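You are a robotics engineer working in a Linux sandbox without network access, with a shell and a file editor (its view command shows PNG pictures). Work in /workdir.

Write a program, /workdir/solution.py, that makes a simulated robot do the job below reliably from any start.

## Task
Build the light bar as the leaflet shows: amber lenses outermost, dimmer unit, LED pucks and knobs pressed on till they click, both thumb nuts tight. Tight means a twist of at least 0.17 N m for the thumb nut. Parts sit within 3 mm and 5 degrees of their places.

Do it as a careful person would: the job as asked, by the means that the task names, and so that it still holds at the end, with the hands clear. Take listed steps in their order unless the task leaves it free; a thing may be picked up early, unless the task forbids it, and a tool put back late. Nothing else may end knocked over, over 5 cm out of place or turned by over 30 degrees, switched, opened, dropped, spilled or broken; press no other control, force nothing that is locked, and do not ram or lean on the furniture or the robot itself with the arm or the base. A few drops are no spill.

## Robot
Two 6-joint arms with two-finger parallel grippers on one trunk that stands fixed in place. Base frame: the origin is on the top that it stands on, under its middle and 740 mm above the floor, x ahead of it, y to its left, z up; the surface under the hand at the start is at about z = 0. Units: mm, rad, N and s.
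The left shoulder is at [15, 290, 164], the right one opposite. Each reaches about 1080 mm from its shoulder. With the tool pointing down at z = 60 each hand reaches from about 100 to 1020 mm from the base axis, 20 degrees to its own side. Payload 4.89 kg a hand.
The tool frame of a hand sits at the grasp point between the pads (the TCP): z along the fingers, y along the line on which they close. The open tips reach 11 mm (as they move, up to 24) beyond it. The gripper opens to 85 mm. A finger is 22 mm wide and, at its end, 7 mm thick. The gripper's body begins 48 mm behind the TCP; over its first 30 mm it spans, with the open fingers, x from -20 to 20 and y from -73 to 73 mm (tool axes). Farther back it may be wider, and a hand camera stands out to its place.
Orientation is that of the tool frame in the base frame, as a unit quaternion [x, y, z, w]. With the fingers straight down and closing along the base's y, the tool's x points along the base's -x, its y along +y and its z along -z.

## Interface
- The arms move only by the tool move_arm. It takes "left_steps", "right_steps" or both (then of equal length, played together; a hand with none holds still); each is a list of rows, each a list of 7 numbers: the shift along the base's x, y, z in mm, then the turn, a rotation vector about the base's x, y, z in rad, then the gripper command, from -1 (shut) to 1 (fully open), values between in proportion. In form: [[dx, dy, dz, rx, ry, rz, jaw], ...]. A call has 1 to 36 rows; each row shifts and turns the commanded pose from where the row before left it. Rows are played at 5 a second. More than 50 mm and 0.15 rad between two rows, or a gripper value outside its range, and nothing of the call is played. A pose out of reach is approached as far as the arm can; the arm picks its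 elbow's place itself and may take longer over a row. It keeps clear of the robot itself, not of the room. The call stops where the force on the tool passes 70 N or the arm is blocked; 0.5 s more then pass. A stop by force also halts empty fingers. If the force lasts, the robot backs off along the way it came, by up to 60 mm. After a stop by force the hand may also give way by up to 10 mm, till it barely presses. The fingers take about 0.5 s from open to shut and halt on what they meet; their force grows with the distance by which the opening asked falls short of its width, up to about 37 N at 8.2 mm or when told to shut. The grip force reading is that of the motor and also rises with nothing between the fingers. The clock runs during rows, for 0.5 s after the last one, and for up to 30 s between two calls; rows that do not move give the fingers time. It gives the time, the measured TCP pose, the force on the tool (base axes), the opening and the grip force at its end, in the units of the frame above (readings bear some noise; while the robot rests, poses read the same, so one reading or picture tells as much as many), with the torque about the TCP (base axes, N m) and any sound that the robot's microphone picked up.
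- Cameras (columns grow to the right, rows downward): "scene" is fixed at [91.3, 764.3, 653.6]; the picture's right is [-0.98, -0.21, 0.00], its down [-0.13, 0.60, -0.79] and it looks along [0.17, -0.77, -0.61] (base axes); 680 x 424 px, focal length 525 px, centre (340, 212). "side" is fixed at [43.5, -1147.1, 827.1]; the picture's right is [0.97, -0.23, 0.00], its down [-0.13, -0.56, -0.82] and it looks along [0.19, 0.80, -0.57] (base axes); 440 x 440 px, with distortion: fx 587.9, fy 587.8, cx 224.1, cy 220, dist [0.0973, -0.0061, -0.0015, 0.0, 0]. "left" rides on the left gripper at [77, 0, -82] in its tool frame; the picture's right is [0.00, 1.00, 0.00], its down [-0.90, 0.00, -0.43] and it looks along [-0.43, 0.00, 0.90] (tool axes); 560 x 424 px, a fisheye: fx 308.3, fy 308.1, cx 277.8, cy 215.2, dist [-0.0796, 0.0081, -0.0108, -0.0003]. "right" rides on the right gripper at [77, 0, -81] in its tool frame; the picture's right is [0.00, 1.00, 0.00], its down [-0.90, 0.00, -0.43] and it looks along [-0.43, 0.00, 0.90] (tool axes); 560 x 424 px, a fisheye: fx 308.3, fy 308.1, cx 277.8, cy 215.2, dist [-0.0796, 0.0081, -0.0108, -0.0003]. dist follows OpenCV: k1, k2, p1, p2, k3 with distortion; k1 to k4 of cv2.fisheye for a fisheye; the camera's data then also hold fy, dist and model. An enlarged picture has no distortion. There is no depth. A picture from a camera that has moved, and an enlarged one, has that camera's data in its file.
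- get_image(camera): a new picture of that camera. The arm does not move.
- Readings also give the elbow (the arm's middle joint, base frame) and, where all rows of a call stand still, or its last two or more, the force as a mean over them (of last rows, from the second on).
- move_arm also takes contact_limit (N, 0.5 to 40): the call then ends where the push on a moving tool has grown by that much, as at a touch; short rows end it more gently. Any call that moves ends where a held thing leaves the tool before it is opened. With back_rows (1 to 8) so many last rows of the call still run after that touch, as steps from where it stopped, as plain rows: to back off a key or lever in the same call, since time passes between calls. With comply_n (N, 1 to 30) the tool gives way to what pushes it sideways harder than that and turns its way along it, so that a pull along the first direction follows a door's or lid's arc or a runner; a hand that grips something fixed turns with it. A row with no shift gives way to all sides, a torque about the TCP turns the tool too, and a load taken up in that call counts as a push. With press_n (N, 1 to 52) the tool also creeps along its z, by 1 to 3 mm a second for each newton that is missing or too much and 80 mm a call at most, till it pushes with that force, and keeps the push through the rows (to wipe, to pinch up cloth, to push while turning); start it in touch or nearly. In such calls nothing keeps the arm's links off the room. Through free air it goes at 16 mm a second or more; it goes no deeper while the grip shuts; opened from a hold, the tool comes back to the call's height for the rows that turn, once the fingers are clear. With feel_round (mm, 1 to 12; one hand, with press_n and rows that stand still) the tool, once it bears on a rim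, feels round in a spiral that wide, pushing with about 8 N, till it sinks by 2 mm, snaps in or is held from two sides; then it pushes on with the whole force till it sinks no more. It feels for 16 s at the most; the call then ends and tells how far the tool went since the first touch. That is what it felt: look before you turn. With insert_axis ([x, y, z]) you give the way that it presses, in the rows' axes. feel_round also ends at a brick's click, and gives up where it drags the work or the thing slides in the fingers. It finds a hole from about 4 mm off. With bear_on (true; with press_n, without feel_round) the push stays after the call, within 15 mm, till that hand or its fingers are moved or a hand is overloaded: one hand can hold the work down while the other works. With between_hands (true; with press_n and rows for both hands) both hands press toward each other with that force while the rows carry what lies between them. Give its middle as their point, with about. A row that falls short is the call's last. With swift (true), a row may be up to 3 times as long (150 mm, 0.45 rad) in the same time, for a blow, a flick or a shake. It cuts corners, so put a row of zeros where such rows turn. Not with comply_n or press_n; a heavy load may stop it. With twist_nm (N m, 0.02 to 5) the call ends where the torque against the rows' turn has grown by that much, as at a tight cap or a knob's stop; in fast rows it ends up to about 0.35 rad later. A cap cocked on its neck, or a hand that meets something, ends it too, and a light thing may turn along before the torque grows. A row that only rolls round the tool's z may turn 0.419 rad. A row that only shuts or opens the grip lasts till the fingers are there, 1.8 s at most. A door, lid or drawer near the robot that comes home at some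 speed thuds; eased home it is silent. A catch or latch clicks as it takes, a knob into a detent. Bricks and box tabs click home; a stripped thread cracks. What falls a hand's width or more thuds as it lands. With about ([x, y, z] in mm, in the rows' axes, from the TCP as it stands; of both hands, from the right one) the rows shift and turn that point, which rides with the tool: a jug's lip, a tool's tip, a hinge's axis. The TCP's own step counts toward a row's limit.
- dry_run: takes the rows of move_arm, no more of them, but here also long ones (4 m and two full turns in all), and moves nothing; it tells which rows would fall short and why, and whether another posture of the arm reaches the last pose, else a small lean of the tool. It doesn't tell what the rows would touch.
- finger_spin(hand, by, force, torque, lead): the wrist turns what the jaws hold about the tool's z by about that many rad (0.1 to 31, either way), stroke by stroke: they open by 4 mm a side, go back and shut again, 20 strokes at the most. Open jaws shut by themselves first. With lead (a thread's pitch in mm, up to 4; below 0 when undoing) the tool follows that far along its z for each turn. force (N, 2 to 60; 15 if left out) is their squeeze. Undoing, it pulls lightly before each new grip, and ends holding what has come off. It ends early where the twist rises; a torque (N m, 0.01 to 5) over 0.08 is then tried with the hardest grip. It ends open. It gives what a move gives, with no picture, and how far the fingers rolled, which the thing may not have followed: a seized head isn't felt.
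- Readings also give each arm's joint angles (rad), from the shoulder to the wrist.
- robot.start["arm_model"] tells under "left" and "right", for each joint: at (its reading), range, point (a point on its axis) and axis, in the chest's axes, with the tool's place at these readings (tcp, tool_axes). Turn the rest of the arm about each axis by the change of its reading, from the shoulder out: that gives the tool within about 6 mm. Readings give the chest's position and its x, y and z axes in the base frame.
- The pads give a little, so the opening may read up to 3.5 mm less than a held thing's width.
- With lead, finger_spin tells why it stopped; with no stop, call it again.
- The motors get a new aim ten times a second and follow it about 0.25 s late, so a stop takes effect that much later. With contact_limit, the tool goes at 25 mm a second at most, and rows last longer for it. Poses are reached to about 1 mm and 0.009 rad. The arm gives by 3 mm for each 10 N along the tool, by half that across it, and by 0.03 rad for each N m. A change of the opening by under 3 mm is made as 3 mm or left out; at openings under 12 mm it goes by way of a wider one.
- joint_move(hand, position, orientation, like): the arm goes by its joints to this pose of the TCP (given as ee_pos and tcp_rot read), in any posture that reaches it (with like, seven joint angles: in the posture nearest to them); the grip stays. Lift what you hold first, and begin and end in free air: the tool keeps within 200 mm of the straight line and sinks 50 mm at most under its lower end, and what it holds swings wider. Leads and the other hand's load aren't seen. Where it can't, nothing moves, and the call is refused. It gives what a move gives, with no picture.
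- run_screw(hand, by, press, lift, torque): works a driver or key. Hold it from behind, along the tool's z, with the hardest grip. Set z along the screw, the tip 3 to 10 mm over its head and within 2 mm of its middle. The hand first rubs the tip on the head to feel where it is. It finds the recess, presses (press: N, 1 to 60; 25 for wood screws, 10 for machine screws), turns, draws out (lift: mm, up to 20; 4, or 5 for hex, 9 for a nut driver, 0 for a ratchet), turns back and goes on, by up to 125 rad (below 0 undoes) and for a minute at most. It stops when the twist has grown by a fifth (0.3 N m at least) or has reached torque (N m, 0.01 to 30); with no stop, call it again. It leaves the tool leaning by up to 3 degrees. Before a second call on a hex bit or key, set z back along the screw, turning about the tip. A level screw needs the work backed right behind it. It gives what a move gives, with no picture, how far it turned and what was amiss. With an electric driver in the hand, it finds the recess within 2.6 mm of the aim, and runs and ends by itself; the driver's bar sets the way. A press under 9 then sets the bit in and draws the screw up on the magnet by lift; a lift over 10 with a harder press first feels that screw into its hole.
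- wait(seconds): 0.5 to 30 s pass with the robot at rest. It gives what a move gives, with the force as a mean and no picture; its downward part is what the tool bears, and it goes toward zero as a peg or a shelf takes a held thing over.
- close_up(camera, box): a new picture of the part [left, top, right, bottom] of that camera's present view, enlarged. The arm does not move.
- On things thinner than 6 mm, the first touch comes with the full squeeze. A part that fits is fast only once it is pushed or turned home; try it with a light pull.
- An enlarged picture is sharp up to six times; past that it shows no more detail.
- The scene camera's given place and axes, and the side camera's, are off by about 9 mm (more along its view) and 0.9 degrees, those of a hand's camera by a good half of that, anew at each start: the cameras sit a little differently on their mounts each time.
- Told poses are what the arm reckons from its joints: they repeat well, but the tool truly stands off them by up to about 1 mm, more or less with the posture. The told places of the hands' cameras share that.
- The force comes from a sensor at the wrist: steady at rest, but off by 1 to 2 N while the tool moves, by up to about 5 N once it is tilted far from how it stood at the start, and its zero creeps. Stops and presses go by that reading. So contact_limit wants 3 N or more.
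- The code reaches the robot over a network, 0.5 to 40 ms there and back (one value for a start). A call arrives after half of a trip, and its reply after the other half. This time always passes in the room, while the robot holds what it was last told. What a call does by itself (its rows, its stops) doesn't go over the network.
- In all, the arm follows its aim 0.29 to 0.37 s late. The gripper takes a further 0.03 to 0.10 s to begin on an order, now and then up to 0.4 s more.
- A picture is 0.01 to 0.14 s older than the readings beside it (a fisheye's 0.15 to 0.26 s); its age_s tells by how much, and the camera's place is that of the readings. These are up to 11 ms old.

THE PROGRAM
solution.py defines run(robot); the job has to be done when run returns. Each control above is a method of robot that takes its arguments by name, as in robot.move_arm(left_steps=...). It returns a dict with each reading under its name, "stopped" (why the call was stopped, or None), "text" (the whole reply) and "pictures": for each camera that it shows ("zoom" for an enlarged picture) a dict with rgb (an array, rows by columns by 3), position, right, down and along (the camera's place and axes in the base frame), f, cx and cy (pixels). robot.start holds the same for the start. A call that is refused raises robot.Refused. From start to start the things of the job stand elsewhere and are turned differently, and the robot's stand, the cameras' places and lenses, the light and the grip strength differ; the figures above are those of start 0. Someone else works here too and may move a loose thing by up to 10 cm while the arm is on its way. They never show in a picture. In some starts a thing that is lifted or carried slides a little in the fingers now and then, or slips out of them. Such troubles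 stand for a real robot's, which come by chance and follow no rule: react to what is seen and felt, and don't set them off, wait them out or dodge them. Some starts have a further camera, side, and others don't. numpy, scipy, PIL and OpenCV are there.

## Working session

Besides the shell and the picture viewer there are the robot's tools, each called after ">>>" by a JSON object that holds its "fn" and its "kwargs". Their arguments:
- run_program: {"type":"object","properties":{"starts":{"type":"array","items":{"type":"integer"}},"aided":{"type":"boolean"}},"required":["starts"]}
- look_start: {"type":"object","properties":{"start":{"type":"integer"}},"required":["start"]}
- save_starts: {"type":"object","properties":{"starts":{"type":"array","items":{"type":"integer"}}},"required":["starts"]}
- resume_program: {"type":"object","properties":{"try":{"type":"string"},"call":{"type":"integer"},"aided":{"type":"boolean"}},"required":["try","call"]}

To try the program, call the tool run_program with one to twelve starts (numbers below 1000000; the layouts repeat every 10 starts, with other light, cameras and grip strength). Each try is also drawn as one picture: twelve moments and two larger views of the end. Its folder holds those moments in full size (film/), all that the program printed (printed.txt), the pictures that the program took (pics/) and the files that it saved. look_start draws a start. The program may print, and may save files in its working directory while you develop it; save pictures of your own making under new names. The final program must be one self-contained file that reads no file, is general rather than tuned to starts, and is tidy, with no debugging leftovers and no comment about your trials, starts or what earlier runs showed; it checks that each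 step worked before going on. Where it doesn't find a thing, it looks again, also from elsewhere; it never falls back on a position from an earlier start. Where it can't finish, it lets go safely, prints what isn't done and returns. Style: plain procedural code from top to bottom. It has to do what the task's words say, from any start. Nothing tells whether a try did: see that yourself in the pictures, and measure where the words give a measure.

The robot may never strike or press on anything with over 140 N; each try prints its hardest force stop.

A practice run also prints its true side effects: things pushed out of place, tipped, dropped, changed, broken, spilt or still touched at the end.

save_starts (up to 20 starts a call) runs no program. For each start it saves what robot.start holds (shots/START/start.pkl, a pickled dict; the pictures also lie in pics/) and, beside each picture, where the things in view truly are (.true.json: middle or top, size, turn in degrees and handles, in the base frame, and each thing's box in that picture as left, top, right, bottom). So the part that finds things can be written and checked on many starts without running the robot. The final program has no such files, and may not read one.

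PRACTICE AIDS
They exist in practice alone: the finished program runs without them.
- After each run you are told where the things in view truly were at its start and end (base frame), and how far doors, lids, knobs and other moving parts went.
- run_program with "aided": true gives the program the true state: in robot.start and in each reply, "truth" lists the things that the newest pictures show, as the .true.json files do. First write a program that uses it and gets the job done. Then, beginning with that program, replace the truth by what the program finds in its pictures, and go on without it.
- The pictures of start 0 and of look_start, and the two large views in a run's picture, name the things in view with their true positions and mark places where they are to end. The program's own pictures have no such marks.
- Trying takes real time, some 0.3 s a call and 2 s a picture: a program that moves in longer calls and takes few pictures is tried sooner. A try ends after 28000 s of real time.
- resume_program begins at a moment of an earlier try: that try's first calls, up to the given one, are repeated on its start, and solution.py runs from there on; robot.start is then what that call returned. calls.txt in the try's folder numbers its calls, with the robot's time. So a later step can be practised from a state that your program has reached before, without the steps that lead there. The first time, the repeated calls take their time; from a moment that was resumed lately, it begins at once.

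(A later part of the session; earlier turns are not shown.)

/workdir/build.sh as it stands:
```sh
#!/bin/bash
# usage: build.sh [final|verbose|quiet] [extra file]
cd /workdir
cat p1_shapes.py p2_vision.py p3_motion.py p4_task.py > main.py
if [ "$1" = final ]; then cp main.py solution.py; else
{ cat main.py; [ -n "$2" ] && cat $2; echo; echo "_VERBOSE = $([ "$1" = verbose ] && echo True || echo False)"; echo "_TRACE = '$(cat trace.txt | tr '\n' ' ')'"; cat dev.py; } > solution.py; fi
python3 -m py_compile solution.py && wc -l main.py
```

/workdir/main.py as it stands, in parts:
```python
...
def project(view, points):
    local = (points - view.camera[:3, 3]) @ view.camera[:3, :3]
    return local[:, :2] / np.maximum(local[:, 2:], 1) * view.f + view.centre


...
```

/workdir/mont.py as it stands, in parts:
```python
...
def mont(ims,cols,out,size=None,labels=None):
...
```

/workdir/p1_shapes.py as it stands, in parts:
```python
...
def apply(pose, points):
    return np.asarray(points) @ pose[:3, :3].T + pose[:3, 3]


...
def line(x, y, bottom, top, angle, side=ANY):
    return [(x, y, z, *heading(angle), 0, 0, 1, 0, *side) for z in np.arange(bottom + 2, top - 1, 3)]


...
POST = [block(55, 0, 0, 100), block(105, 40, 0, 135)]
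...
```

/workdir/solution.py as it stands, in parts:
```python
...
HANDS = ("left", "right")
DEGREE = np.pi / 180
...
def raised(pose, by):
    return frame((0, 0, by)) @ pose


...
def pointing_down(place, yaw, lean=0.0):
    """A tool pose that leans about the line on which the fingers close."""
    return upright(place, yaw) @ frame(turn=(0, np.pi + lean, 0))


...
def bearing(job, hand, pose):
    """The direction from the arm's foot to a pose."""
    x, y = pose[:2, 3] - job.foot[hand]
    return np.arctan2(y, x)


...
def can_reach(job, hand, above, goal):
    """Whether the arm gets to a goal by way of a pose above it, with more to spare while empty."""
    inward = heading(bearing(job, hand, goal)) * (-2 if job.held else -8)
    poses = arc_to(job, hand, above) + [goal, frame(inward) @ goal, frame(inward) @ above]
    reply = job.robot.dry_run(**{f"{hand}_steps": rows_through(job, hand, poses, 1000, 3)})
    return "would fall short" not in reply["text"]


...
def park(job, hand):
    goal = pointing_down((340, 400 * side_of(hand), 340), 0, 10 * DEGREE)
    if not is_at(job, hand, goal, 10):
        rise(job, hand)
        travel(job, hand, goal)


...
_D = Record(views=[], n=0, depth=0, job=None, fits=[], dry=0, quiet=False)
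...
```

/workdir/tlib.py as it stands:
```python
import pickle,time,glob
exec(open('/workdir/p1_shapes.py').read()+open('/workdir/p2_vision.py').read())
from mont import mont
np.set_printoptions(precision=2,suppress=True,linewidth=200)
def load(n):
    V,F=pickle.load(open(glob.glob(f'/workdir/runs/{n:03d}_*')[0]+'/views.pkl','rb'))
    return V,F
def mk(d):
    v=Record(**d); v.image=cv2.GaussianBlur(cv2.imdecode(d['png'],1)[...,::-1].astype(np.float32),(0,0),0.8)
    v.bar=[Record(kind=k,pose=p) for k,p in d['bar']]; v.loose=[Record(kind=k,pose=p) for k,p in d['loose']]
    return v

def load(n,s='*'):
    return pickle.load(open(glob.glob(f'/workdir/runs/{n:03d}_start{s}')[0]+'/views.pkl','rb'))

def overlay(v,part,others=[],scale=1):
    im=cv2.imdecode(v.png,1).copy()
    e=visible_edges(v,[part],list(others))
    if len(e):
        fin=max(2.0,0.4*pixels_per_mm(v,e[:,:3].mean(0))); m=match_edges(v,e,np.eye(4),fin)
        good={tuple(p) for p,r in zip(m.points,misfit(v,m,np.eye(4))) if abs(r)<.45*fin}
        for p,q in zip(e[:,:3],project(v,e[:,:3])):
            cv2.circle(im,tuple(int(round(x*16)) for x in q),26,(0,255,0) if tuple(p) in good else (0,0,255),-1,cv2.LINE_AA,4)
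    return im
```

```bash
cd /workdir; python3 summ.py 20 x | cut -c1-900
```

```text
== runs/020_start44 ['The light bar is built.', 'END calls 1320 dry 334 views 215 real 4303 bar 25']
  dimmer unit@0.0        #50 L30 p1.6 bar0.99 held[v17 0.80 x0.1 z0.1 r0.5] h=1.8 bar0.89 insp[v18 0.78 0.3 0.2 -0.8] ~snap
  reflector cup@-56.0    #371 L7 GONE PICKFAIL SURVEY L0 p1.0 bar0.95 held[v50 0.93 x-0.1 z0.3 r-0.1] h=-0.1 bar0.86 insp[v51 0.91 -0.6 -0.3 -0.3]
  cover@0.0              #669 L0 p1.7 bar0.86 held[v82 0.83 x-0.1 z0.3 r0.1] h=-0.3 bar0.80 insp[v83 0.93 -0.5 0.4 0.1]
  thumb nut@141.0        #695 R0 p0.8 ~thud {#709 stopped in row 19 (right hand): the held thing left the tool; the commanded pose is now th} thu[0.23 1.0 -1.3] h=-6.3 LOWERFAIL bar0.66 insp[v86 0.09 -2.7 0.8 4.2]BAD bar0.58 insp[v88 0.14 -3.7 2.0 -1.3]BAD SURVEY L0 GONE PICKFAIL bar0.69 insp[v95 0.07 -3.0 3.4 0.5]BAD bar0.59 insp[v97 0.12 -3.8 0.3 5.0]BAD SURVEY SEEK True thumb nut[281, 116, 0, -104, 1] L0 GONE PICKFAIL bar0.67 insp[v120 0.08 -2.9 3.4 0.6]BAD bar0.58 insp[v122 0.09 -0.5 0.7 0.0]BAD SURVEY SEEK True thumb nut[279, 113, 1, 74, 15] NOPLAN PICKFAIL bar0.65 insp[v144 0.07 -2.6 3.0 0.9]BAD bar0.59 insp[v146 0.12 -2.6 1.4 1.6]BAD SURVEY SEEK True thumb nut[283, 112, 1, 89, 14] NOPLAN PICKFAIL bar0.68 insp[v168 0.07 -2.6 2.4 0.6]BAD bar0.58 insp[v170 0.12 -3.5 0.9 1.2]BAD SURVEY SEEK True thumb nut[281, 116, 0, 0, 1] L0 GONE p0.8 RETRY(h=-7.1) bar0.65 peg[0.64 0.8 -0.3] held[v1
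  knob@15.0              #1203 R0 p1.0 bar0.76 peg[0.76 0.3 -0.1] held[v201 0.91 x-0.4 z-0.2 r0.3] p0.6 RETRY(h=8.1) bar0.77 peg[0.79 -0.0 0.0] held[v203 0.90 x-0.2 z0.2 r-0.1] h=1.5 bar0.73 insp[v204 0.85 -0.9 0.0 1.3] ~snap
  knob@-15.0             #1248 R0 p1.1 bar0.82 peg[0.74 0.2 -0.2] held[v207 0.90 x-0.5 z0.3 r0.3] p0.2 RETRY(h=6.9) bar0.82 peg[0.79 0.0 -0.1] held[v209 0.90 x0.3 z-0.6 r-0.0] p0.4 RETRY(h=7.9) bar0.84 peg[0.86 0.0 0.0] held[v211 0.97 x-0.5 z0.4 r-0.0] p0.3 RETRY(h=7.5) bar0.83 peg[0.79 -0.0 -0.0] held[v213 0.96 x0.1 z-0.4 r-0.0] h=1.8 bar0.72 insp[v214 0.89 -0.7 0.2 0.9] ~snap
== runs/020_start45 ['The light bar is built.', 'END calls 845 dry 252 views 104 real 2266 bar 25']
  dimmer unit@0.0        #50 L7 p1.6 bar1.00 held[v17 0.88 x-0.3 z0.3 r0.1] h=1.2 bar0.94 insp[v18 0.92 -0.2 -0.2 -0.7] ~snap
  amber lens@104.0       #360 R15 p0.8 bar0.72 ref[0.93 0.0 0.0] held[v53 0.90 x-0.4 z1.6 r0.3]! h=-1.3 bar0.69 insp[v54 0.90 0.7 0.6 -1.3]
  spacer sleeve@141.0    #535 R30 p0.3 bar0.80 peg[0.88 0.2 0.2] held[v69 0.87 x3.9 z-5.8 r1.6]! h=-0.0 bar0.85 insp[v70 0.96 0.2 0.2 -1.1]
  cover@0.0              #648 L0 p2.0 bar0.80 held[v77 0.86 x-0.7 z0.9 r0.1] h=-0.5 bar0.90 insp[v78 0.93 0.0 -0.0 0.1]
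  thumb nut@-141.0       #704 R0 p0.7 {#717 stopped in row 11 (right hand): the held thing left the tool; the commanded pose is now th} thu[0.16 0.2 -0.4] h=-6.1 LOWERFAIL bar0.67 insp[v85 0.19 -2.9 0.3 1.8]BAD SURVEY R0 p0.7 RETRY(h=-5.8) bar0.77 peg[0.67 0.7 -0.8] held[v92 0.99 x0.0 z-0.7 r-0.2] h=6.7 r19.0 r15.7 r5.0 r1.0 r0.0 bar0.90 insp[v93 0.91 -0.1 0.1 0.5]
  knob@15.0              #767 R0 p0.5 bar0.83 peg[0.83 0.3 -0.0] held[v96 0.96 x0.1 z0.3 r0.1] p0.7 RETRY(h=6.9) bar0.84 peg[0.86 0.1 0.0] held[v98 0.88 x-0.5 z-0.5 r0.0] h=1.6 bar0.74 insp[v99 0.89 -0.6 0.2 0.7] ~snap
== runs/020_start46 ['The light bar is built.', 'END calls 731 dry 177 views 97 real 2202 bar 25']
  dimmer unit@0.0        #59 L22 p0.5 bar0.94 held[v19 0.80 x-0.8 z1.9 r2.3]! h=1.2 bar0.88 insp[v20 0.87 0.6 0.1 0.2] ~snap
  reflector cup@-56.0    #318 L7 p0.4 bar0.96 held[v47 0.82 x3.4 z-3.0 r4.5]! h=-0.1 bar0.81 insp[v48 0.87 -0.7 -0.3 -0.1]
  reflector cup@-104.0   #355 L0 p0.6 bar0.84 held[v51 0.93 x-3.1 z3.9 r0.1]! h=0.1 bar0.69 insp[v52 0.88 0.5 -0.2 0.6]
  opal lens@56.0         #443 R15 p0.8 bar0.88 ref[0.95 0.0 0.2] held[v63 0.75 x0.6 z3.0 r-12.6]! h=-0.3 bar0.80 insp[v64 0.79 0.6 -0.1 -0.9]
  cover@0.0              #582 R0 p2.0 bar0.74 held[v79 0.82 x-0.1 z0.6 r-0.0] h=0.0 bar0.74 insp[v80 0.90 -0.1 0.2 0.0]
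== runs/020_start47 ['The light bar is built.', 'END calls 794 dry 222 views 99 real 1988 bar 25']
  dimmer unit@0.0        #50 L30/0,6 p1.8 bar0.98 held[v17 0.88 x0.4 z-0.0 r-0.1] h=1.4 bar0.96 insp[v18 0.98 -0.3 0.1 -0.0] ~snap
  opal lens@56.0         #469 R0 p2.1 bar0.74 ref[0.91 0.1 -0.7] held[v61 0.77 x0.0 z-0.0 r-0.1] h=0.1 bar0.83 insp[v62 0.94 0.6 -0.1 -0.5]
  cover@0.0              #620 L0 p2.0 bar0.75 held[v77 0.82 x-0.0 z0.1 r0.1] h=1.9 bar0.65 insp[v78 0.90 0.2 -0.2 0.5]
  knob@15.0              #703 R0 p0.8 bar0.86 peg[0.81 0.1 0.2] held[v89 0.96 x-0.3 z0.2 r0.2] p0.3 RETRY(h=6.9) bar0.86 peg[0.83 0.1 0.0] held[v91 0.99 x-0.0 z-0.2 r-0.1] h=1.6 bar0.81 insp[v92 0.90 -0.7 0.2 0.8] ~snap
  knob@-15.0             #748 R0 p0.4 bar0.87 peg[0.83 0.1 0.1] held[v95 0.96 x-0.0 z0.2 r0.2] p0.3 RETRY(h=7.2) bar0.86 peg[0.83 0.0 0.0] held[v97 0.97 x-0.4 z0.2 r0.0] h=1.4 bar0.77 insp[v98 0.89 -0.5 -0.1 0.1] ~snap
== runs/020_start48 ['Not done: spacer sleeve, spacer sleeve, cover, thumb nut, thumb nut, knob, knob', 'END calls 1272 dry 609 views 104 real 2449 bar 18']
  LED puck@-56.0         #177 L7 p1.6 bar1.00 held[v29 1.00 x0.2 z-0.2 r0.3] h=1.5 bar0.99 insp[v30 1.00 -0.2 0.2 -0.3] ~snap
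  reflector cup@56.0     #281 L7 p1.0 bar0.96 held[v41 0.90 x-0.8 z1.0 r2.9]! h=0.2 bar0.83 insp[v42 0.89 -0.3 0.3 -0.2]
  amber lens@104.0       #357 R0 GONE PICKFAIL SURVEY R0 p1.1 bar0.83 ref[0.88 0.1 -0.1] held[v58 0.79 x-0.3 z0.7 r-0.1] h=0.2 bar0.83 insp[v59 0.93 0.1 0.1 -0.2]
  opal lens@-56.0        #466 R15 p1.6 bar0.85 ref[0.93 -0.1 0.0] held[v70 0.93 x-0.2 z0.5 r-0.1] h=-0.6 bar0.82 insp[v71 0.88 -0.3 -0.2 0.5]
  spacer sleeve@141.0    #516 R0 p0.3 spa[0.21 0.6 -1.0] h=-6.0 LOWERFAIL held[v73 0.99 x0.2 z0.5 r0.1] SETDOWN[305, -0, 0, 164, 0] L0 p1.1 RETRY(h=-5.3) spa[0.21 -1.3 1.1] h=-5.3 LOWERFAIL held[v75 0.81 x-0.3 z-0.3 r0.2] SETDOWN[304, -0, 0, 164, 0] L0 p0.8 RETRY(h=-5.8) spa[0.21 -0.5 1.0] h=-5.8 LOWERFAIL held[v77 0.97 x0.0 z-0.4 r0.1] SETDOWN[305, 0, 0, 165, 0] L0 p0.7 RETRY(h=-5.8) spa[0.19 0.5 0.2] h=-5.8 LOWERFAIL held[v79 0.97 x0.1 z-0.4 r0.2] SETDOWN[304, -0, 0, 164, 0] L0 p1.0 RETRY(h=-5.8) spa[0.21 -0.4 -0.4] h=-5.8 LOWERFAIL held[v81 0.97 x-0.0 z-0.5 r0.1] SETDOWN[305, 0, 0, 164, 0] L0 p0.7 RETRY(h=-6.1) spa[0.26 -0.7 0.2] h=-6.1 LOWERFAIL held[v83 0.97 x-0.2 z-0.3 r-0.3] SETDOWN[305, 0, 0, 164, 0] R0 p1.0 RETRY(h=-6.4) spa[0.23 0.6 0.9] h=-6.4 LOWERFAIL held[v85 0.97 x-0.1 z0.1 r0.1] SETDOWN[304, 0, 0, 164, 0] R0 p1.0 RETRY(h=-6.0) spa[0.21 0.4 -0.8] h=-6.0 LOWERFAIL held[v87 
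== runs/020_start49 ['The light bar is built.', 'END calls 958 dry 316 views 109 real 2308 bar 25']
  amber lens@-104.0      #472 R7 p0.8 bar0.76 ref[0.90 0.0 0.1] held[v57 0.93 x-0.5 z0.4 r-0.1] h=-0.3 bar0.61 insp[v58 0.94 0.1 0.5 -0.5]
  spacer sleeve@141.0    #596 R30 p0.7 bar0.63 peg[0.90 0.1 0.0] held[v69 0.85 x-0.4 z-0.6 r-0.2] h=0.3 bar0.74 insp[v70 0.96 0.3 0.7 -1.6]
  spacer sleeve@-141.0   #671 R7 p0.6 bar0.64 peg[0.60 0.1 0.1] held[v73 0.90 x-0.5 z-0.1 r-0.1] h=0.5 bar0.60 insp[v74 0.97 0.2 0.0 -0.0]
  knob@15.0              #795 R0 p0.1 bar0.71 peg[0.81 0.5 0.6] held[v89 0.88 x-0.2 z0.5 r0.1] h=1.3 bar0.61 insp[v90 0.87 -1.1 0.1 1.7] ~snap
  knob@-15.0             #827 R0 p0.6 bar0.83 peg[0.86 0.5 0.7] held[v93 0.93 x-0.8 z0.1 r0.1] p0.3 RETRY(h=7.9) bar0.76 peg[0.81 0.1 -0.0] held[v95 0.91 x0.1 z0.1 r0.2] p0.7 RETRY(h=8.8) bar0.88 peg[0.83 -0.1 -0.0] held[v97 0.91 x-0.1 z0.4 r-0.0] p0.1 RETRY(h=7.3) bar0.77 peg[0.81 0.1 0.1] held[v99 0.94 x0.4 z-0.5 r-0.0] p0.4 RETRY(h=8.3) bar0.77 peg[0.81 0.0 -0.0] held[v101 0.94 x-0.5 z0.2 r0.2] p1.3 RETRY(h=8.2) bar0.75 peg[0.81 0.0 -0.0] held[v103 0.94 x0.0 z0.1 r0.1] p0.9 h=8.2 LOWERFAIL held[v104 0.93 x-0.2 z0.0 r0.1] SETDOWN[380, 0, 0, 134, 0] L0 p0.1 RETRY(h=-5.0) bar0.88 peg[0.83 -0.3 -0.0] held[v107 0.96 x-0.1 z-0.8 r0.0] h=1.8 bar0.84 insp[v108 0.87 0.4 0.2 0.7] ~snap
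== runs/020_start50 ['The light bar is built.', 'END calls 848 dry 281 views 100 real 2079 bar 25']
  dimmer unit@0.0        #50 L22/0,6 p2.7 bar0.96 held[v17 0.84 x0.1 z0.4 r0.1] h=1.4 bar0.95 insp[v18 0.90 0.4 -0.2 0.5] ~snap
  LED puck@104.0         #128 L7 GONE PICKFAIL SURVEY L0 p2.0 bar0.88 held[v26 0.97 x-0.1 z0.1 r-0.0] h=2.0 bar0.85 insp[v27 0.99 -0.1 -0.2 -0.2] ~snap
  LED puck@-56.0         #225 L15 p1.9 bar0.92 held[v34 1.00 x0.1 z0.1 r0.0] h=1.5 bar0.90 insp[v35 0.98 -0.2 -0.1 -0.7] ~snap
  reflector cup@-104.0   #401 L0 p2.0 bar0.98 held[v54 0.87 x-0.3 z0.5 r-0.1] h=-0.2 bar0.79 insp[v55 0.88 -0.2 -0.3 -0.1]
  amber lens@104.0       #426 R0 p1.6 bar0.71 ref[0.81 -0.5 0.0] held[v58 0.78 x-0.2 z-0.2 r-0.2] h=0.7 bar0.71 insp[v59 0.93 0.7 -0.2 -1.1]
  spacer sleeve@141.0    #588 R30 p1.3 bar0.61 peg[0.79 -0.0 0.1] held[v74 0.84 x1.3 z-1.0 r0.9] h=0.2 bar0.77 insp[v75 0.96 0.3 0.6 -1.6]
  cover@0.0              #701 R0 p1.7 bar0.75 held[v82 0.82 x0.2 z0.3 r0.1] h=-0.3 bar0.84 insp[v83 0.84 -0.0 0.1 0.0]
== runs/020_start51 ['The light bar is built.', 'END calls 989 dry 370 views 108 real 2308 bar 25']
  dimmer unit@0.0        #50 L0/3,0 p1.6 bar0.98 held[v17 0.93 x0.2 z0.2 r0.2] h=3.1 bar0.96 insp[v18 0.95 0.8 -0.0 -0.1] ~snap {#86 stopped in row 4 (left hand): the held thing left the tool; the commanded pose is now the }
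  LED puck@-56.0         #151 L7 p1.6 bar0.95 held[v29 1.00 x0.2 z-0.1 r-0.2] h=1.5 bar0.93 insp[v30 1.00 0.1 -0.3 -0.2] ~snap
  amber lens@104.0       #339 R22 p0.3 bar0.83 ref[0.90 0.0 -0.1] held[v53 0.85 x-0.3 z0.2 r-4.4]! h=-0.0 bar0.77 insp[v54 0.69 0.4 0.2 0.4]
  spacer sleeve@141.0    #510 L45 p1.2 bar0.75 peg[1.00 -0.2 -0.2] held[v69 0.82 x0.6 z-1.9 r1.5]! h=0.7 bar0.80 insp[v70 0.96 0.1 0.6 -0.9]
  cover@0.0              #735 L0 p2.4 bar0.80 held[v77 0.82 x0.0 z0.3 r0.2] h=-0.4 bar0.72 insp[v78 0.92 -0.1 0.0 -0.5]
  thumb nut@141.0        #761 L0 p1.2 bar0.72 peg[0.57 -0.0 1.2] held[v81 1.00 x0.1 z2.2 r0.4]! h=6.7 r16.1 r16.9 r5.2 r0.0 bar0.72 insp[v82 0.91 -0.3 0.3 -0.0]
  thumb nut@-141.0       #822 R0 p0.4 bar0.72 peg[0.69 -0.2 0.3] held[v85 1.00 x-2.2 z2.9 r-0.8]! h=4.8 r18.9 r18.9 r0.2 bar0.79 insp[v86 0.92 0.5 -0.1 -0.6]
  knob@15.0              #851 R0 p0.7 bar0.77 peg[0.83 -0.3 0.6] held[v89 0.91 x0.3 z-0.2 r0.2] p0.6 RETRY(h=7.5) bar0.77 peg[0.81 0.0 0.1] held[v91 0.85 x0.0 z0.2 r0.3] p0.2 RETRY(h=7.4) bar0.77 peg[0.76 0.0 -0.0] held[v93 0.91 x0.2 z0.0 r0.7] p0.1 RETRY(h=8.7) bar0.76 peg[0.79 0.0 0.0] held[v95 0.85 x-0.1 z-0.4 r0.1] h=1.5 bar0.75 insp[v96 0.88 -0.6 0.1 0.7] ~snap
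  knob@-15.0             #922 R0 GONE PICKFAIL SURVEY R0 p0.6 bar0.82 peg[0.79 -0.3 0.7] held[v104 0.93 x0.1 z0.1 r0.4] p0.4 RETRY(h=7.2) bar0.85 peg[0.81 -0.0 0.1] held[v106 0.96 x-0.2 z0.3 r0.2] h=1.2 bar0.73 insp[v107 0.87 -0.6 -0.2 0.3] ~snap
== runs/020_start52 ['The light bar is built.', 'END calls 869 dry 285 views 101 real 2269 bar 25']
  cover@0.0              #683 R0 p1.4 bar0.77 held[v77 0.82 x1.8 z-3.5 r0.3]! h=-0.5 bar0.92 insp[v78 0.90 0.0 0.3 -0.1]
  knob@15.0              #765 R0 p0.5 bar0.90 peg[0.79 0.1 0.1] held[v89 0.93 x-0.6 z0.2 r0.0] p0.7 RETRY(h=7.7) bar0.89 peg[0.83 0.0 0.0] held[v91 0.93 x0.3 z0.5 r-0.0] p0.8 RETRY(h=7.2) bar0.90 peg[0.83 0.0 0.0] held[v93 0.92 x0.0 z-0.2 r0.1] p0.3 RETRY(h=8.1) bar0.88 peg[0.86 -0.0 -0.0] held[v95 0.93 x-0.1 z-0.1 r-0.0] h=1.4 bar0.78 insp[v96 0.91 -1.1 0.2 0.5] ~snap
== runs/020_start53 ['The light bar is built.', 'END calls 934 dry 325 views 105 real 2226 bar 25']
  dimmer unit@0.0        #50 L37 p0.5 bar0.88 held[v17 0.90 x0.2 z0.3 r0.0] h=1.5 bar0.84 insp[v18 0.76 0.2 -1.1 0.3]BAD R0 p1.1 RETRY(h=-6.9) bar1.00 held[v21 0.90 x0.3 z0.4 r0.9] h=1.5 bar0.87 insp[v22 0.89 0.3 0.2 -0.9] ~snap
  spacer sleeve@141.0    #647 R7 p0.7 bar0.65 peg[0.76 0.1 -0.4] held[v73 0.83 x-0.8 z0.2 r0.0] h=0.2 bar0.68 insp[v74 0.92 -0.0 -0.2 0.3]
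  knob@15.0              #830 R0 p1.0 bar0.85 peg[0.86 -0.1 -0.1] held[v93 0.97 x-0.3 z0.0 r0.1] p0.7 RETRY(h=7.5) bar0.83 peg[0.86 -0.0 -0.0] held[v95 0.97 x0.2 z-0.2 r0.1] p0.6 RETRY(h=7.8) bar0.86 peg[0.83 -0.0 -0.0] held[v97 0.97 x-0.2 z-0.0 r-0.1] p0.6 RETRY(h=8.2) bar0.83 peg[0.86 0.0 -0.0] held[v99 0.94 x0.1 z0.3 r0.1] h=1.3 bar0.80 insp[v100 0.93 -0.6 0.4 0.6] ~snap
```

```bash
cd /workdir && grep -n "install  spacer" -A32 runs/020_start48/log.txt | cut -c1-200 | head -60; ls runs | grep "start[0-9]*8$"; for r in 16 18 19; do for d in runs/0${r}_start*8; do echo $d; tail -2 $d/printed.txt; done; done
```

```text
516:> install  spacer sleeve@141.0 #516 real1314
517-  > pick  spacer sleeve[306.45, -451.33, 4.4, 90.0, 0.0] spacer sleeve@141.0 #516 real1314
518-    > plan_grasp  spacer sleeve[306.45, -451.33, 4.4, 90.0, 0.0] spacer sleeve@141.0 #516 real1314
519-    < plan_grasp (right,0.00,0.00,0,0,rank0.1) 
520-    > look_at_part  right spacer sleeve[306.45, -451.33, 4.4, 90.0, 0.0] #656 real1383
521-      fit v72 spacer sleeve 1 sup 1.00/97 [ 0.09 -0.11  0.01] [-0.08 -0.01 -0.  ] res 0.08
522-      fit v72 spacer sleeve 1 sup 0.21/97 [ 0.62 -1.04 -0.37] [-0.   -0.13 -0.  ] res 0.25
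523-      ident v72 spacer sleeve [0.99/95 t0 [ 306.6 -451.6    4.4]] [0.99/95 t180 [ 306.5 -451.6    4.5]]
524-    < look_at_part spacer sleeve[306.59, -451.64, 4.41, 90.0, 0.08] 
525-    err done [ 0.43  0.14 -0.01] [ 2. -2. -4.] F [0.5, -0.1, 0.7]
526-  < pick None HELD
527-  > is_fast  #660 real1425
528-  < is_fast False pull 0.3
529-  > lower_onto_seat  spacer sleeve@141.0 #662 real1427
530-    > hover_by_seat  spacer sleeve@141.0 #663 real1428
531-    < hover_by_seat None 
532-  < lower_onto_seat False 
533-  > set_down  #663 real1428
534-    > look_at_held  #663 real1428
535-      fit v73 spacer sleeve 1 sup 0.99/68 [0.17 0.34 0.45] [0.56 0.07 0.  ] res 0.15
536-    < look_at_held True (array([ 0.71, -0.16, 48.44]), array([-0.1 ,  0.56]))
537-    #669 t963.6 move r 20 {'contact_limit': 4} [305.4, 0.7, 48.4] F [0.9, -0.3, 1.5] T [0.06, 0.11, 0.02] w 14.1 stopped in row 17 (right hand): contact
538-    err STOP [0.19 0.11 5.89] [-2.97  2.05  3.62] F [0.9, -0.3, 1.5]
539-  < set_down None spacer sleeve[305.2, -0.05, 0.07, 164.66, 0.56]
540-  > pick  spacer sleeve[305.2, -0.05, 0.07, 164.66, 0.56] spacer sleeve@141.0 #671 real1441
541-    > plan_grasp  spacer sleeve[305.2, -0.05, 0.07, 164.66, 0.56] spacer sleeve@141.0 #671 real1441
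542-    < plan_grasp (left,4.97,0.00,0,0,rank0.1) 
543-    > look_at_part  left spacer sleeve[305.2, -0.05, 0.07, 164.66, 0.56] #696 real1507
544-      fit v74 spacer sleeve 1 sup 1.00/97 [ 0.07 -0.22  0.63] [ 0.24 -0.47  0.  ] res 0.08
545-      fit v74 spacer sleeve 1 sup 0.21/97 [-1.28  1.05 -0.41] [ 0.11 -0.32  0.  ] res 0.56
546-      ident v74 spacer sleeve [0.99/95 t0 [305.4   0.2   0.7]] [0.99/95 t180 [305.4   0.2   0.7]]
547-    < look_at_part spacer sleeve[305.4, 0.14, 0.03, 164.65, 0.25] 
548-    err done [ 0.81 -0.43  0.67] [ 3.18 -2.44  3.58] F [0.2, -0.4, 0.1]
016_start8
018_start38
019_start38
020_start48
runs/016_start8
Not done: LED puck, LED puck, LED puck, LED puck, reflector cup, reflector cup, reflector cup, reflector cup, amber lens, amber lens, opal lens, opal lens, spacer sleeve, spacer sleeve, cover, thumb nut, thumb nut, knob, knob
END calls 278 dry 47 views 48 real 302 bar 6
runs/018_start38
Not done: LED puck, LED puck, LED puck, LED puck, reflector cup, reflector cup, reflector cup, reflector cup, amber lens, amber lens, opal lens, opal lens, spacer sleeve, spacer sleeve, cover, thumb nut, thumb nut, knob, knob
END calls 447 dry 157 views 70 real 2102 bar 6
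runs/019_start38
Not done: amber lens, opal lens, opal lens, spacer sleeve, spacer sleeve, cover, thumb nut, thumb nut, knob, knob
END calls 1500 dry 401 views 300 real 6983 bar 15
```

View /workdir/runs/020_start48/film.png

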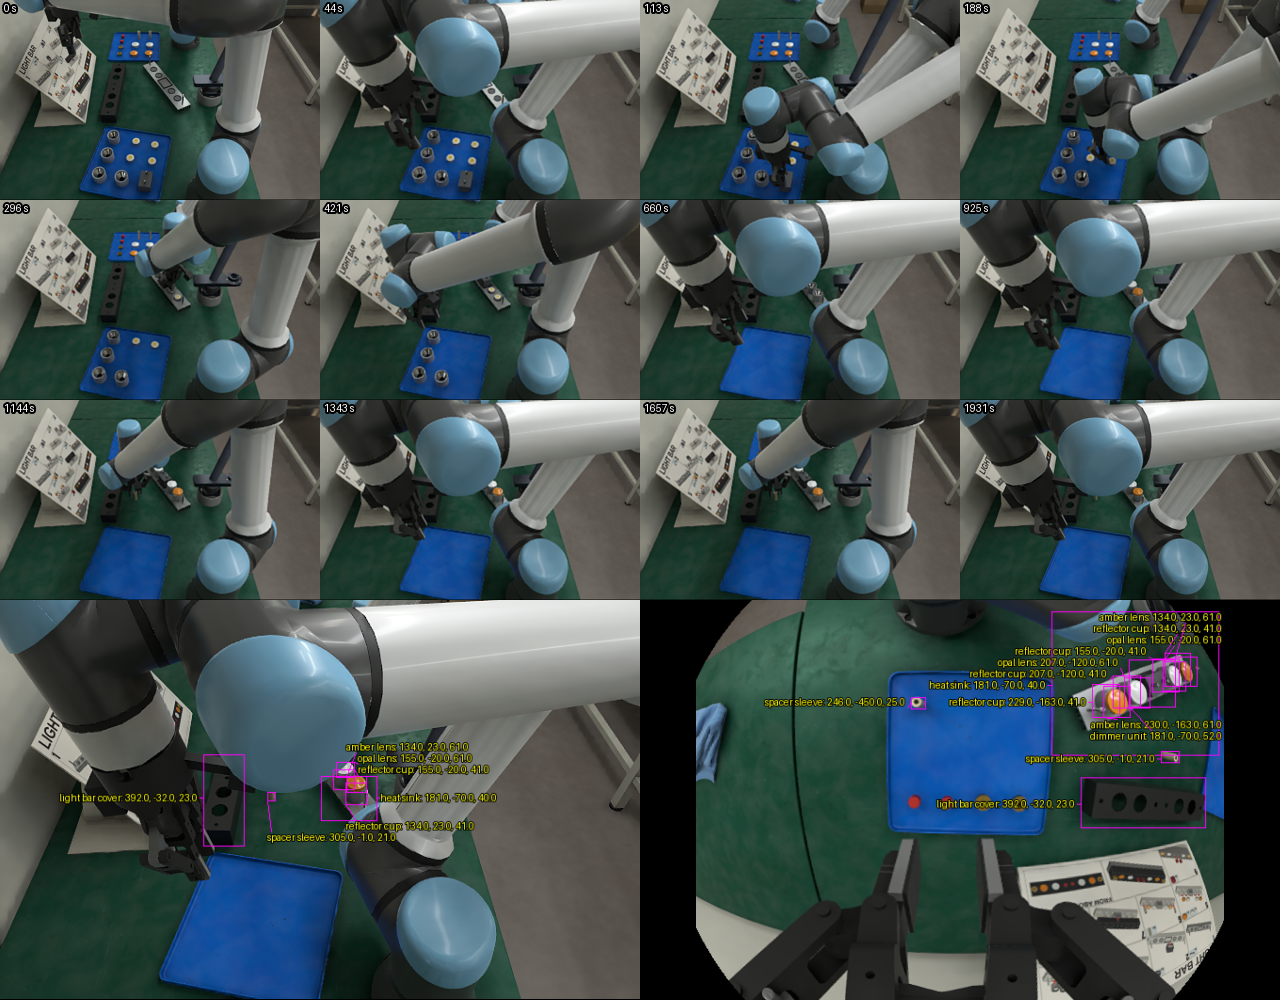

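```bash
cd /workdir && cat t17.py | head -40; python3 - <<'EOF'
from tlib import *
V,F=load(20,'48')
print([(i,v['call'],v['by'],v['hand']) for i,v in enumerate(V[:18])])
EOF
ls shots/8 shots/8/pics
```

```text
import time
exec(open('main.py').read())
import pickle,glob
np.set_printoptions(precision=1,suppress=True,linewidth=200)
start=pickle.load(open('shots/3/start.pkl','rb'))
class R:
    def __init__(s): s.start=start
    def dry_run(s,**k): return {'text':''}
job=new_job(R())
V,F=pickle.load(open('runs/016_start3/views.pkl','rb'))
job.bar=[thing(*t) for t in V[20]['bar']]; job.loose=[thing(*t) for t in V[20]['loose']]
make_room=lambda *a:None
rise=lambda *a:None
look_at_held=lambda *a:True
def travel(job,hand,goal): print('      set down at',goal[:3,3],'yaw %.0f'%(yaw_of(goal)/DEGREE),'lean %.0f'%(np.arctan2(goal[2,0],-goal[2,2])/DEGREE),'finger low %.1f'%(points_on(gripper_solids(raised(goal,-95),job.held.width))[:,2].min())); return False
for kind in 'LED puck','knob','thumb nut','opal lens','reflector cup','spacer sleeve','dimmer unit':
    for tilt in 21,90,180:
        g=thing(kind,upright((0,0,0),1.4)@frame(turn=(0,tilt*DEGREE,0))); p=shifted([g],frame(np.array([330,560,0])-base_of(g)))[0]
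        p=loose_part(job,kind,p.pose)
        t=time.time(); step=next(s for s in job.steps if s.kind==kind); step.on='heat sink'
        G=plan_grasp(job,p,step); grip=squared(kind,inv(G.tool)@p.pose)
        print(kind,tilt,G.hand,'yaw %.0f'%(G.yaw/DEGREE),'lean %.0f'%(G.style[0]/DEGREE),G.style[1:],'cost %.1f rank %.1f'%(G.cost,G.rank),'rest lean %.0f tilt %.0f'%(resting_lean(grip)/DEGREE,resting_tilt(grip)/DEGREE),suits(kind,grip),'%.1fs'%(time.time()-t))
        job.held=Record(kind=kind,hand=G.hand,grip=grip,width=G.width-12); t=time.time()
        if not suits(kind,grip): set_down(job); print("      %.1fs"%(time.time()-t))
        job.held=None
[(0, 5, 'overview', 'left'), (1, 8, 'view_from', 'left'), (2, 11, 'view_from', 'left'), (3, 14, 'view_from', 'left'), (4, 17, 'view_from', 'left'), (5, 20, 'view_from', 'left'), (6, 24, 'view_from', 'right'), (7, 27, 'view_from', 'right'), (8, 30, 'view_from', 'right'), (9, 33, 'view_from', 'right'), (10, 36, 'view_from', 'right'), (11, 40, 'overview', 'left'), (12, 43, 'overview', 'left'), (13, 47, 'overview', 'right'), (14, 50, 'overview', 'right'), (15, 72, 'look_at_part', 'left'), (16, 81, 'look_at_bar', 'left'), (17, 85, 'look_at_held', 'left')]
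shots/8:
pics
start.pkl

shots/8/pics:
000_left.json
000_left.png
000_left.true.json
000_right.json
000_right.png
000_right.true.json
000_scene.json
000_scene.png
000_scene.true.json
000_side.json
000_side.png
000_side.true.json
```

```bash
cd /workdir && cat > t26.py <<'EOF'
from tlib import *
V,F=load(20,'48')
def box(im,v,solid,col):
    pose,(a,b,h)=solid
    if b>0:
        c=np.array([(x*a,y*b,z*h) for x in(-1,1) for y in(-1,1) for z in(-1,1)]); p=project(v,apply(pose,c))
        for i in range(8):
            for k in (1,2,4):
                if i&k==0: cv2.line(im,tuple(p[i].astype(int)),tuple(p[i|k].astype(int)),col,1)
    else:
        for z in(-h,h):
            t=np.linspace(0,6.3,40); p=project(v,apply(pose,np.c_[a*np.cos(t),a*np.sin(t),z+0*t])); cv2.polylines(im,[p.astype(np.int32)],True,col,1)
ims=[];lab=[]
for i in (0,1,5,6,12,14):
    v=mk(V[i]); im=cv2.imdecode(v.png,1)
    for s in POST: box(im,v,s,(0,0,255))
    ims.append(im); lab.append(str(i))
mont(ims,3,'v/a.png',640,lab)
im=cv2.imread('shots/8/pics/000_scene.png'); a=cv2.resize(im[60:300,330:620],None,fx=3,fy=3,interpolation=cv2.INTER_CUBIC)
im=cv2.imread('shots/8/pics/000_side.png'); b=cv2.resize(im[60:300,40:330],None,fx=3,fy=3,interpolation=cv2.INTER_CUBIC)
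cv2.imwrite('v/b.png',np.hstack([a,b]))
EOF
python3 t26.py
```

```text
(no output)
```

View /workdir/v/a.png

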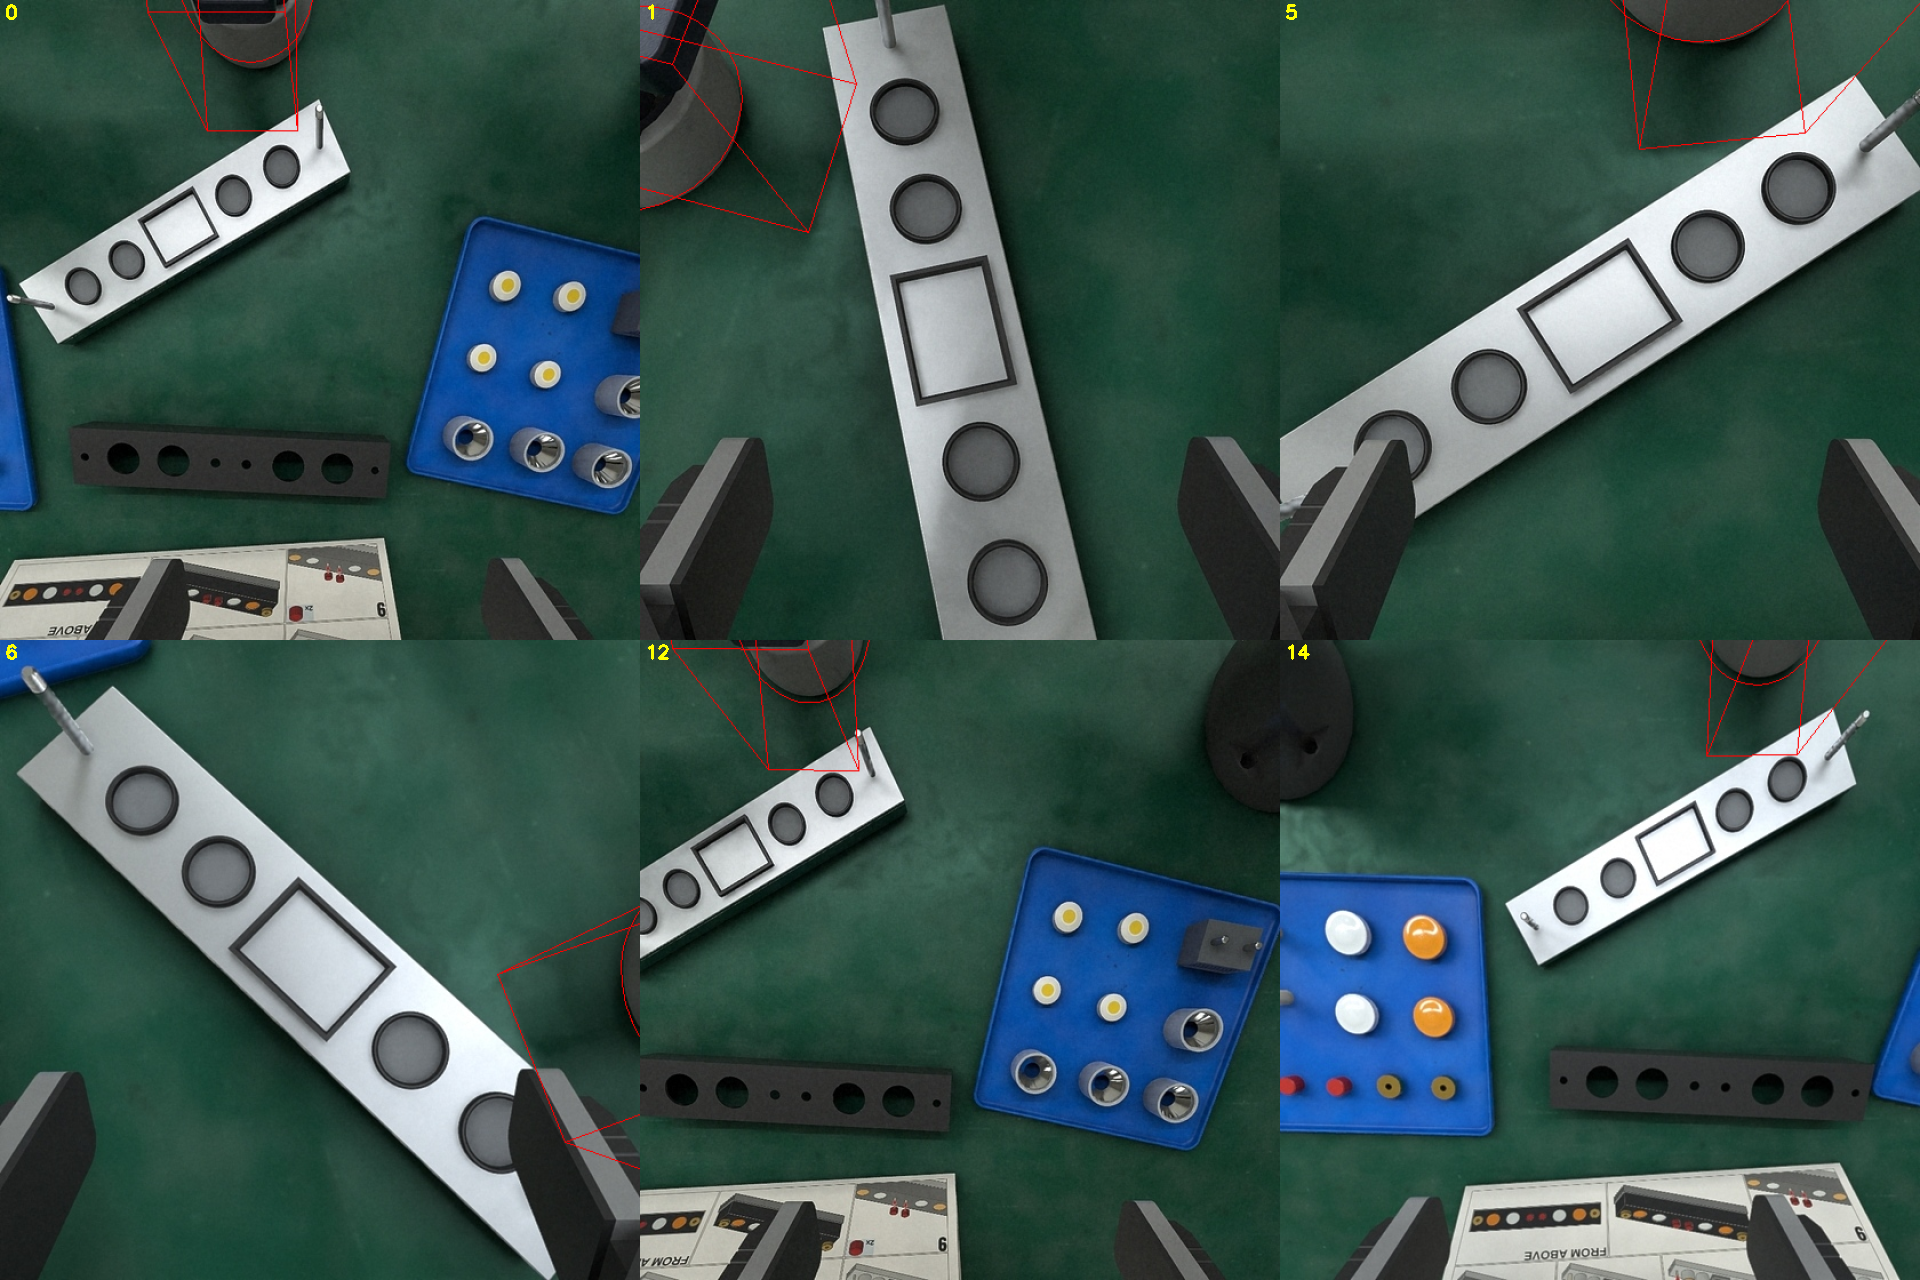

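View /workdir/v/b.png

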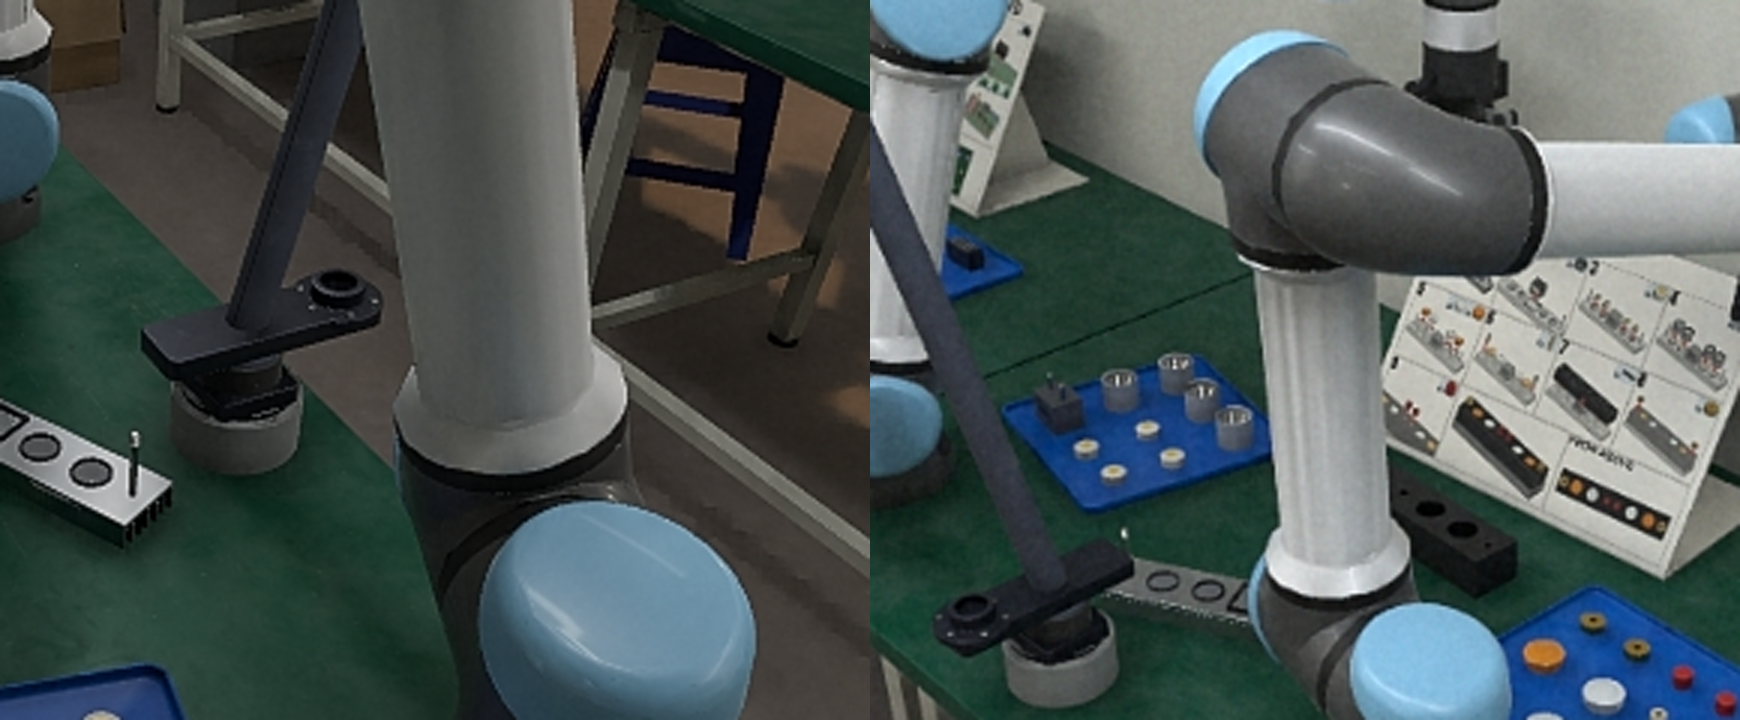

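```bash
cd /workdir && ls runs/019_start36; cat runs/019_start36/printed.txt | tail -5; grep -n "^51[3-7]\b" runs/020_start48/calls.txt | cut -c1-150; head -3 runs/020_start48/calls.txt | cut -c1-200; python3 summ.py 20 f 52 | cut -c1-170 | grep "nut\|sleeve"; python3 summ.py 20 f 51 | cut -c1-170 | grep "nut\|sleeve"
cp solution.py old/sol020.py
cat > x4.py <<'EOF'
def build(job):
    for hand in HANDS: park(job, hand)
    job.held = None
    for hand in HANDS:
        print(hand)
        for y in range(360, -361, -40):
            row = ''
            for x in range(100, 241, 20):
                ok = 0
                for twist in (-90, -45, 0, 45, 90):
                    goal = pointing_down((x, y, 97), 0); goal = pointing_down((x, y, 97), bearing(job, hand, goal) + twist * DEGREE)
                    r = can_reach(job, hand, raised(goal, 25), goal); ok += r
                    if (x, y) == (120, 40) and not r: print(twist, _D.lastdry[:400])
                row += str(ok) + ' '
            print('%5d' % y, row)
EOF
./build.sh quiet x4.py
```

```text
calls.txt
film
film.png
log.txt
pics
printed.txt
solution.py
views.pkl
Not done: thumb nut, thumb nut, knob, knob
END calls 1338 dry 332 views 243 real 3525 bar 21
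513:513 898.8 s move_arm
514:514 900.1 s move_arm
515:515 901.1 s wait
516:516 901.1 s close_up
517:517 902.0 s dry_run
1 4.2 s move_arm
2 6.2 s move_arm
3 9.9 s move_arm
  spacer sleeve@141.0    #617 R7 p-0.1 bar0.80 peg[0.81 -0.1 -0.1] held[v69 0.80 x-0.9 z0.5 r-0.1] h=0.8 bar0.75 insp[v70 0.96 0.9 0.1 0.2]
  spacer sleeve@-141.0   #657 R0 p0.6 bar0.70 peg[0.74 0.0 -0.2] held[v73 0.89 x-0.3 z0.3 r0.8] h=-0.9 bar0.72 insp[v74 0.95 0.2 0.0 -0.3]
  thumb nut@141.0        #708 R0 p0.4 bar0.84 peg[0.67 -0.0 -0.2] held[v81 1.00 x-0.2 z-0.0 r-0.2] h=6.2 r18.9 r18.9 r0.0 bar0.86 insp[v82 0.94 0.5 0.1 -0.1]
  thumb nut@-141.0       #736 R0 p0.6 bar0.83 peg[0.71 0.0 0.2] held[v85 0.99 x-0.2 z0.2 r-0.5] h=6.0 r19.2 r15.7 r4.5 r0.0 bar0.92 insp[v86 0.95 -0.1 0.1 0.1]
  spacer sleeve@141.0    #510 L45 p1.2 bar0.75 peg[1.00 -0.2 -0.2] held[v69 0.82 x0.6 z-1.9 r1.5]! h=0.7 bar0.80 insp[v70 0.96 0.1 0.6 -0.9]
  spacer sleeve@-141.0   #682 R15 p0.4 bar0.87 peg[0.74 0.2 0.1] held[v73 0.86 x0.9 z0.4 r0.1] h=0.4 bar0.74 insp[v74 0.96 0.6 0.6 -1.3]
  thumb nut@141.0        #761 L0 p1.2 bar0.72 peg[0.57 -0.0 1.2] held[v81 1.00 x0.1 z2.2 r0.4]! h=6.7 r16.1 r16.9 r5.2 r0.0 bar0.72 insp[v82 0.91 -0.3 0.3 -0.0]
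  thumb nut@-141.0       #822 R0 p0.4 bar0.72 peg[0.69 -0.2 0.3] held[v85 1.00 x-2.2 z2.9 r-0.8]! h=4.8 r18.9 r18.9 r0.2 bar0.79 insp[v86 0.92 0.5 -0.1 -0.6]
1507 main.py
```

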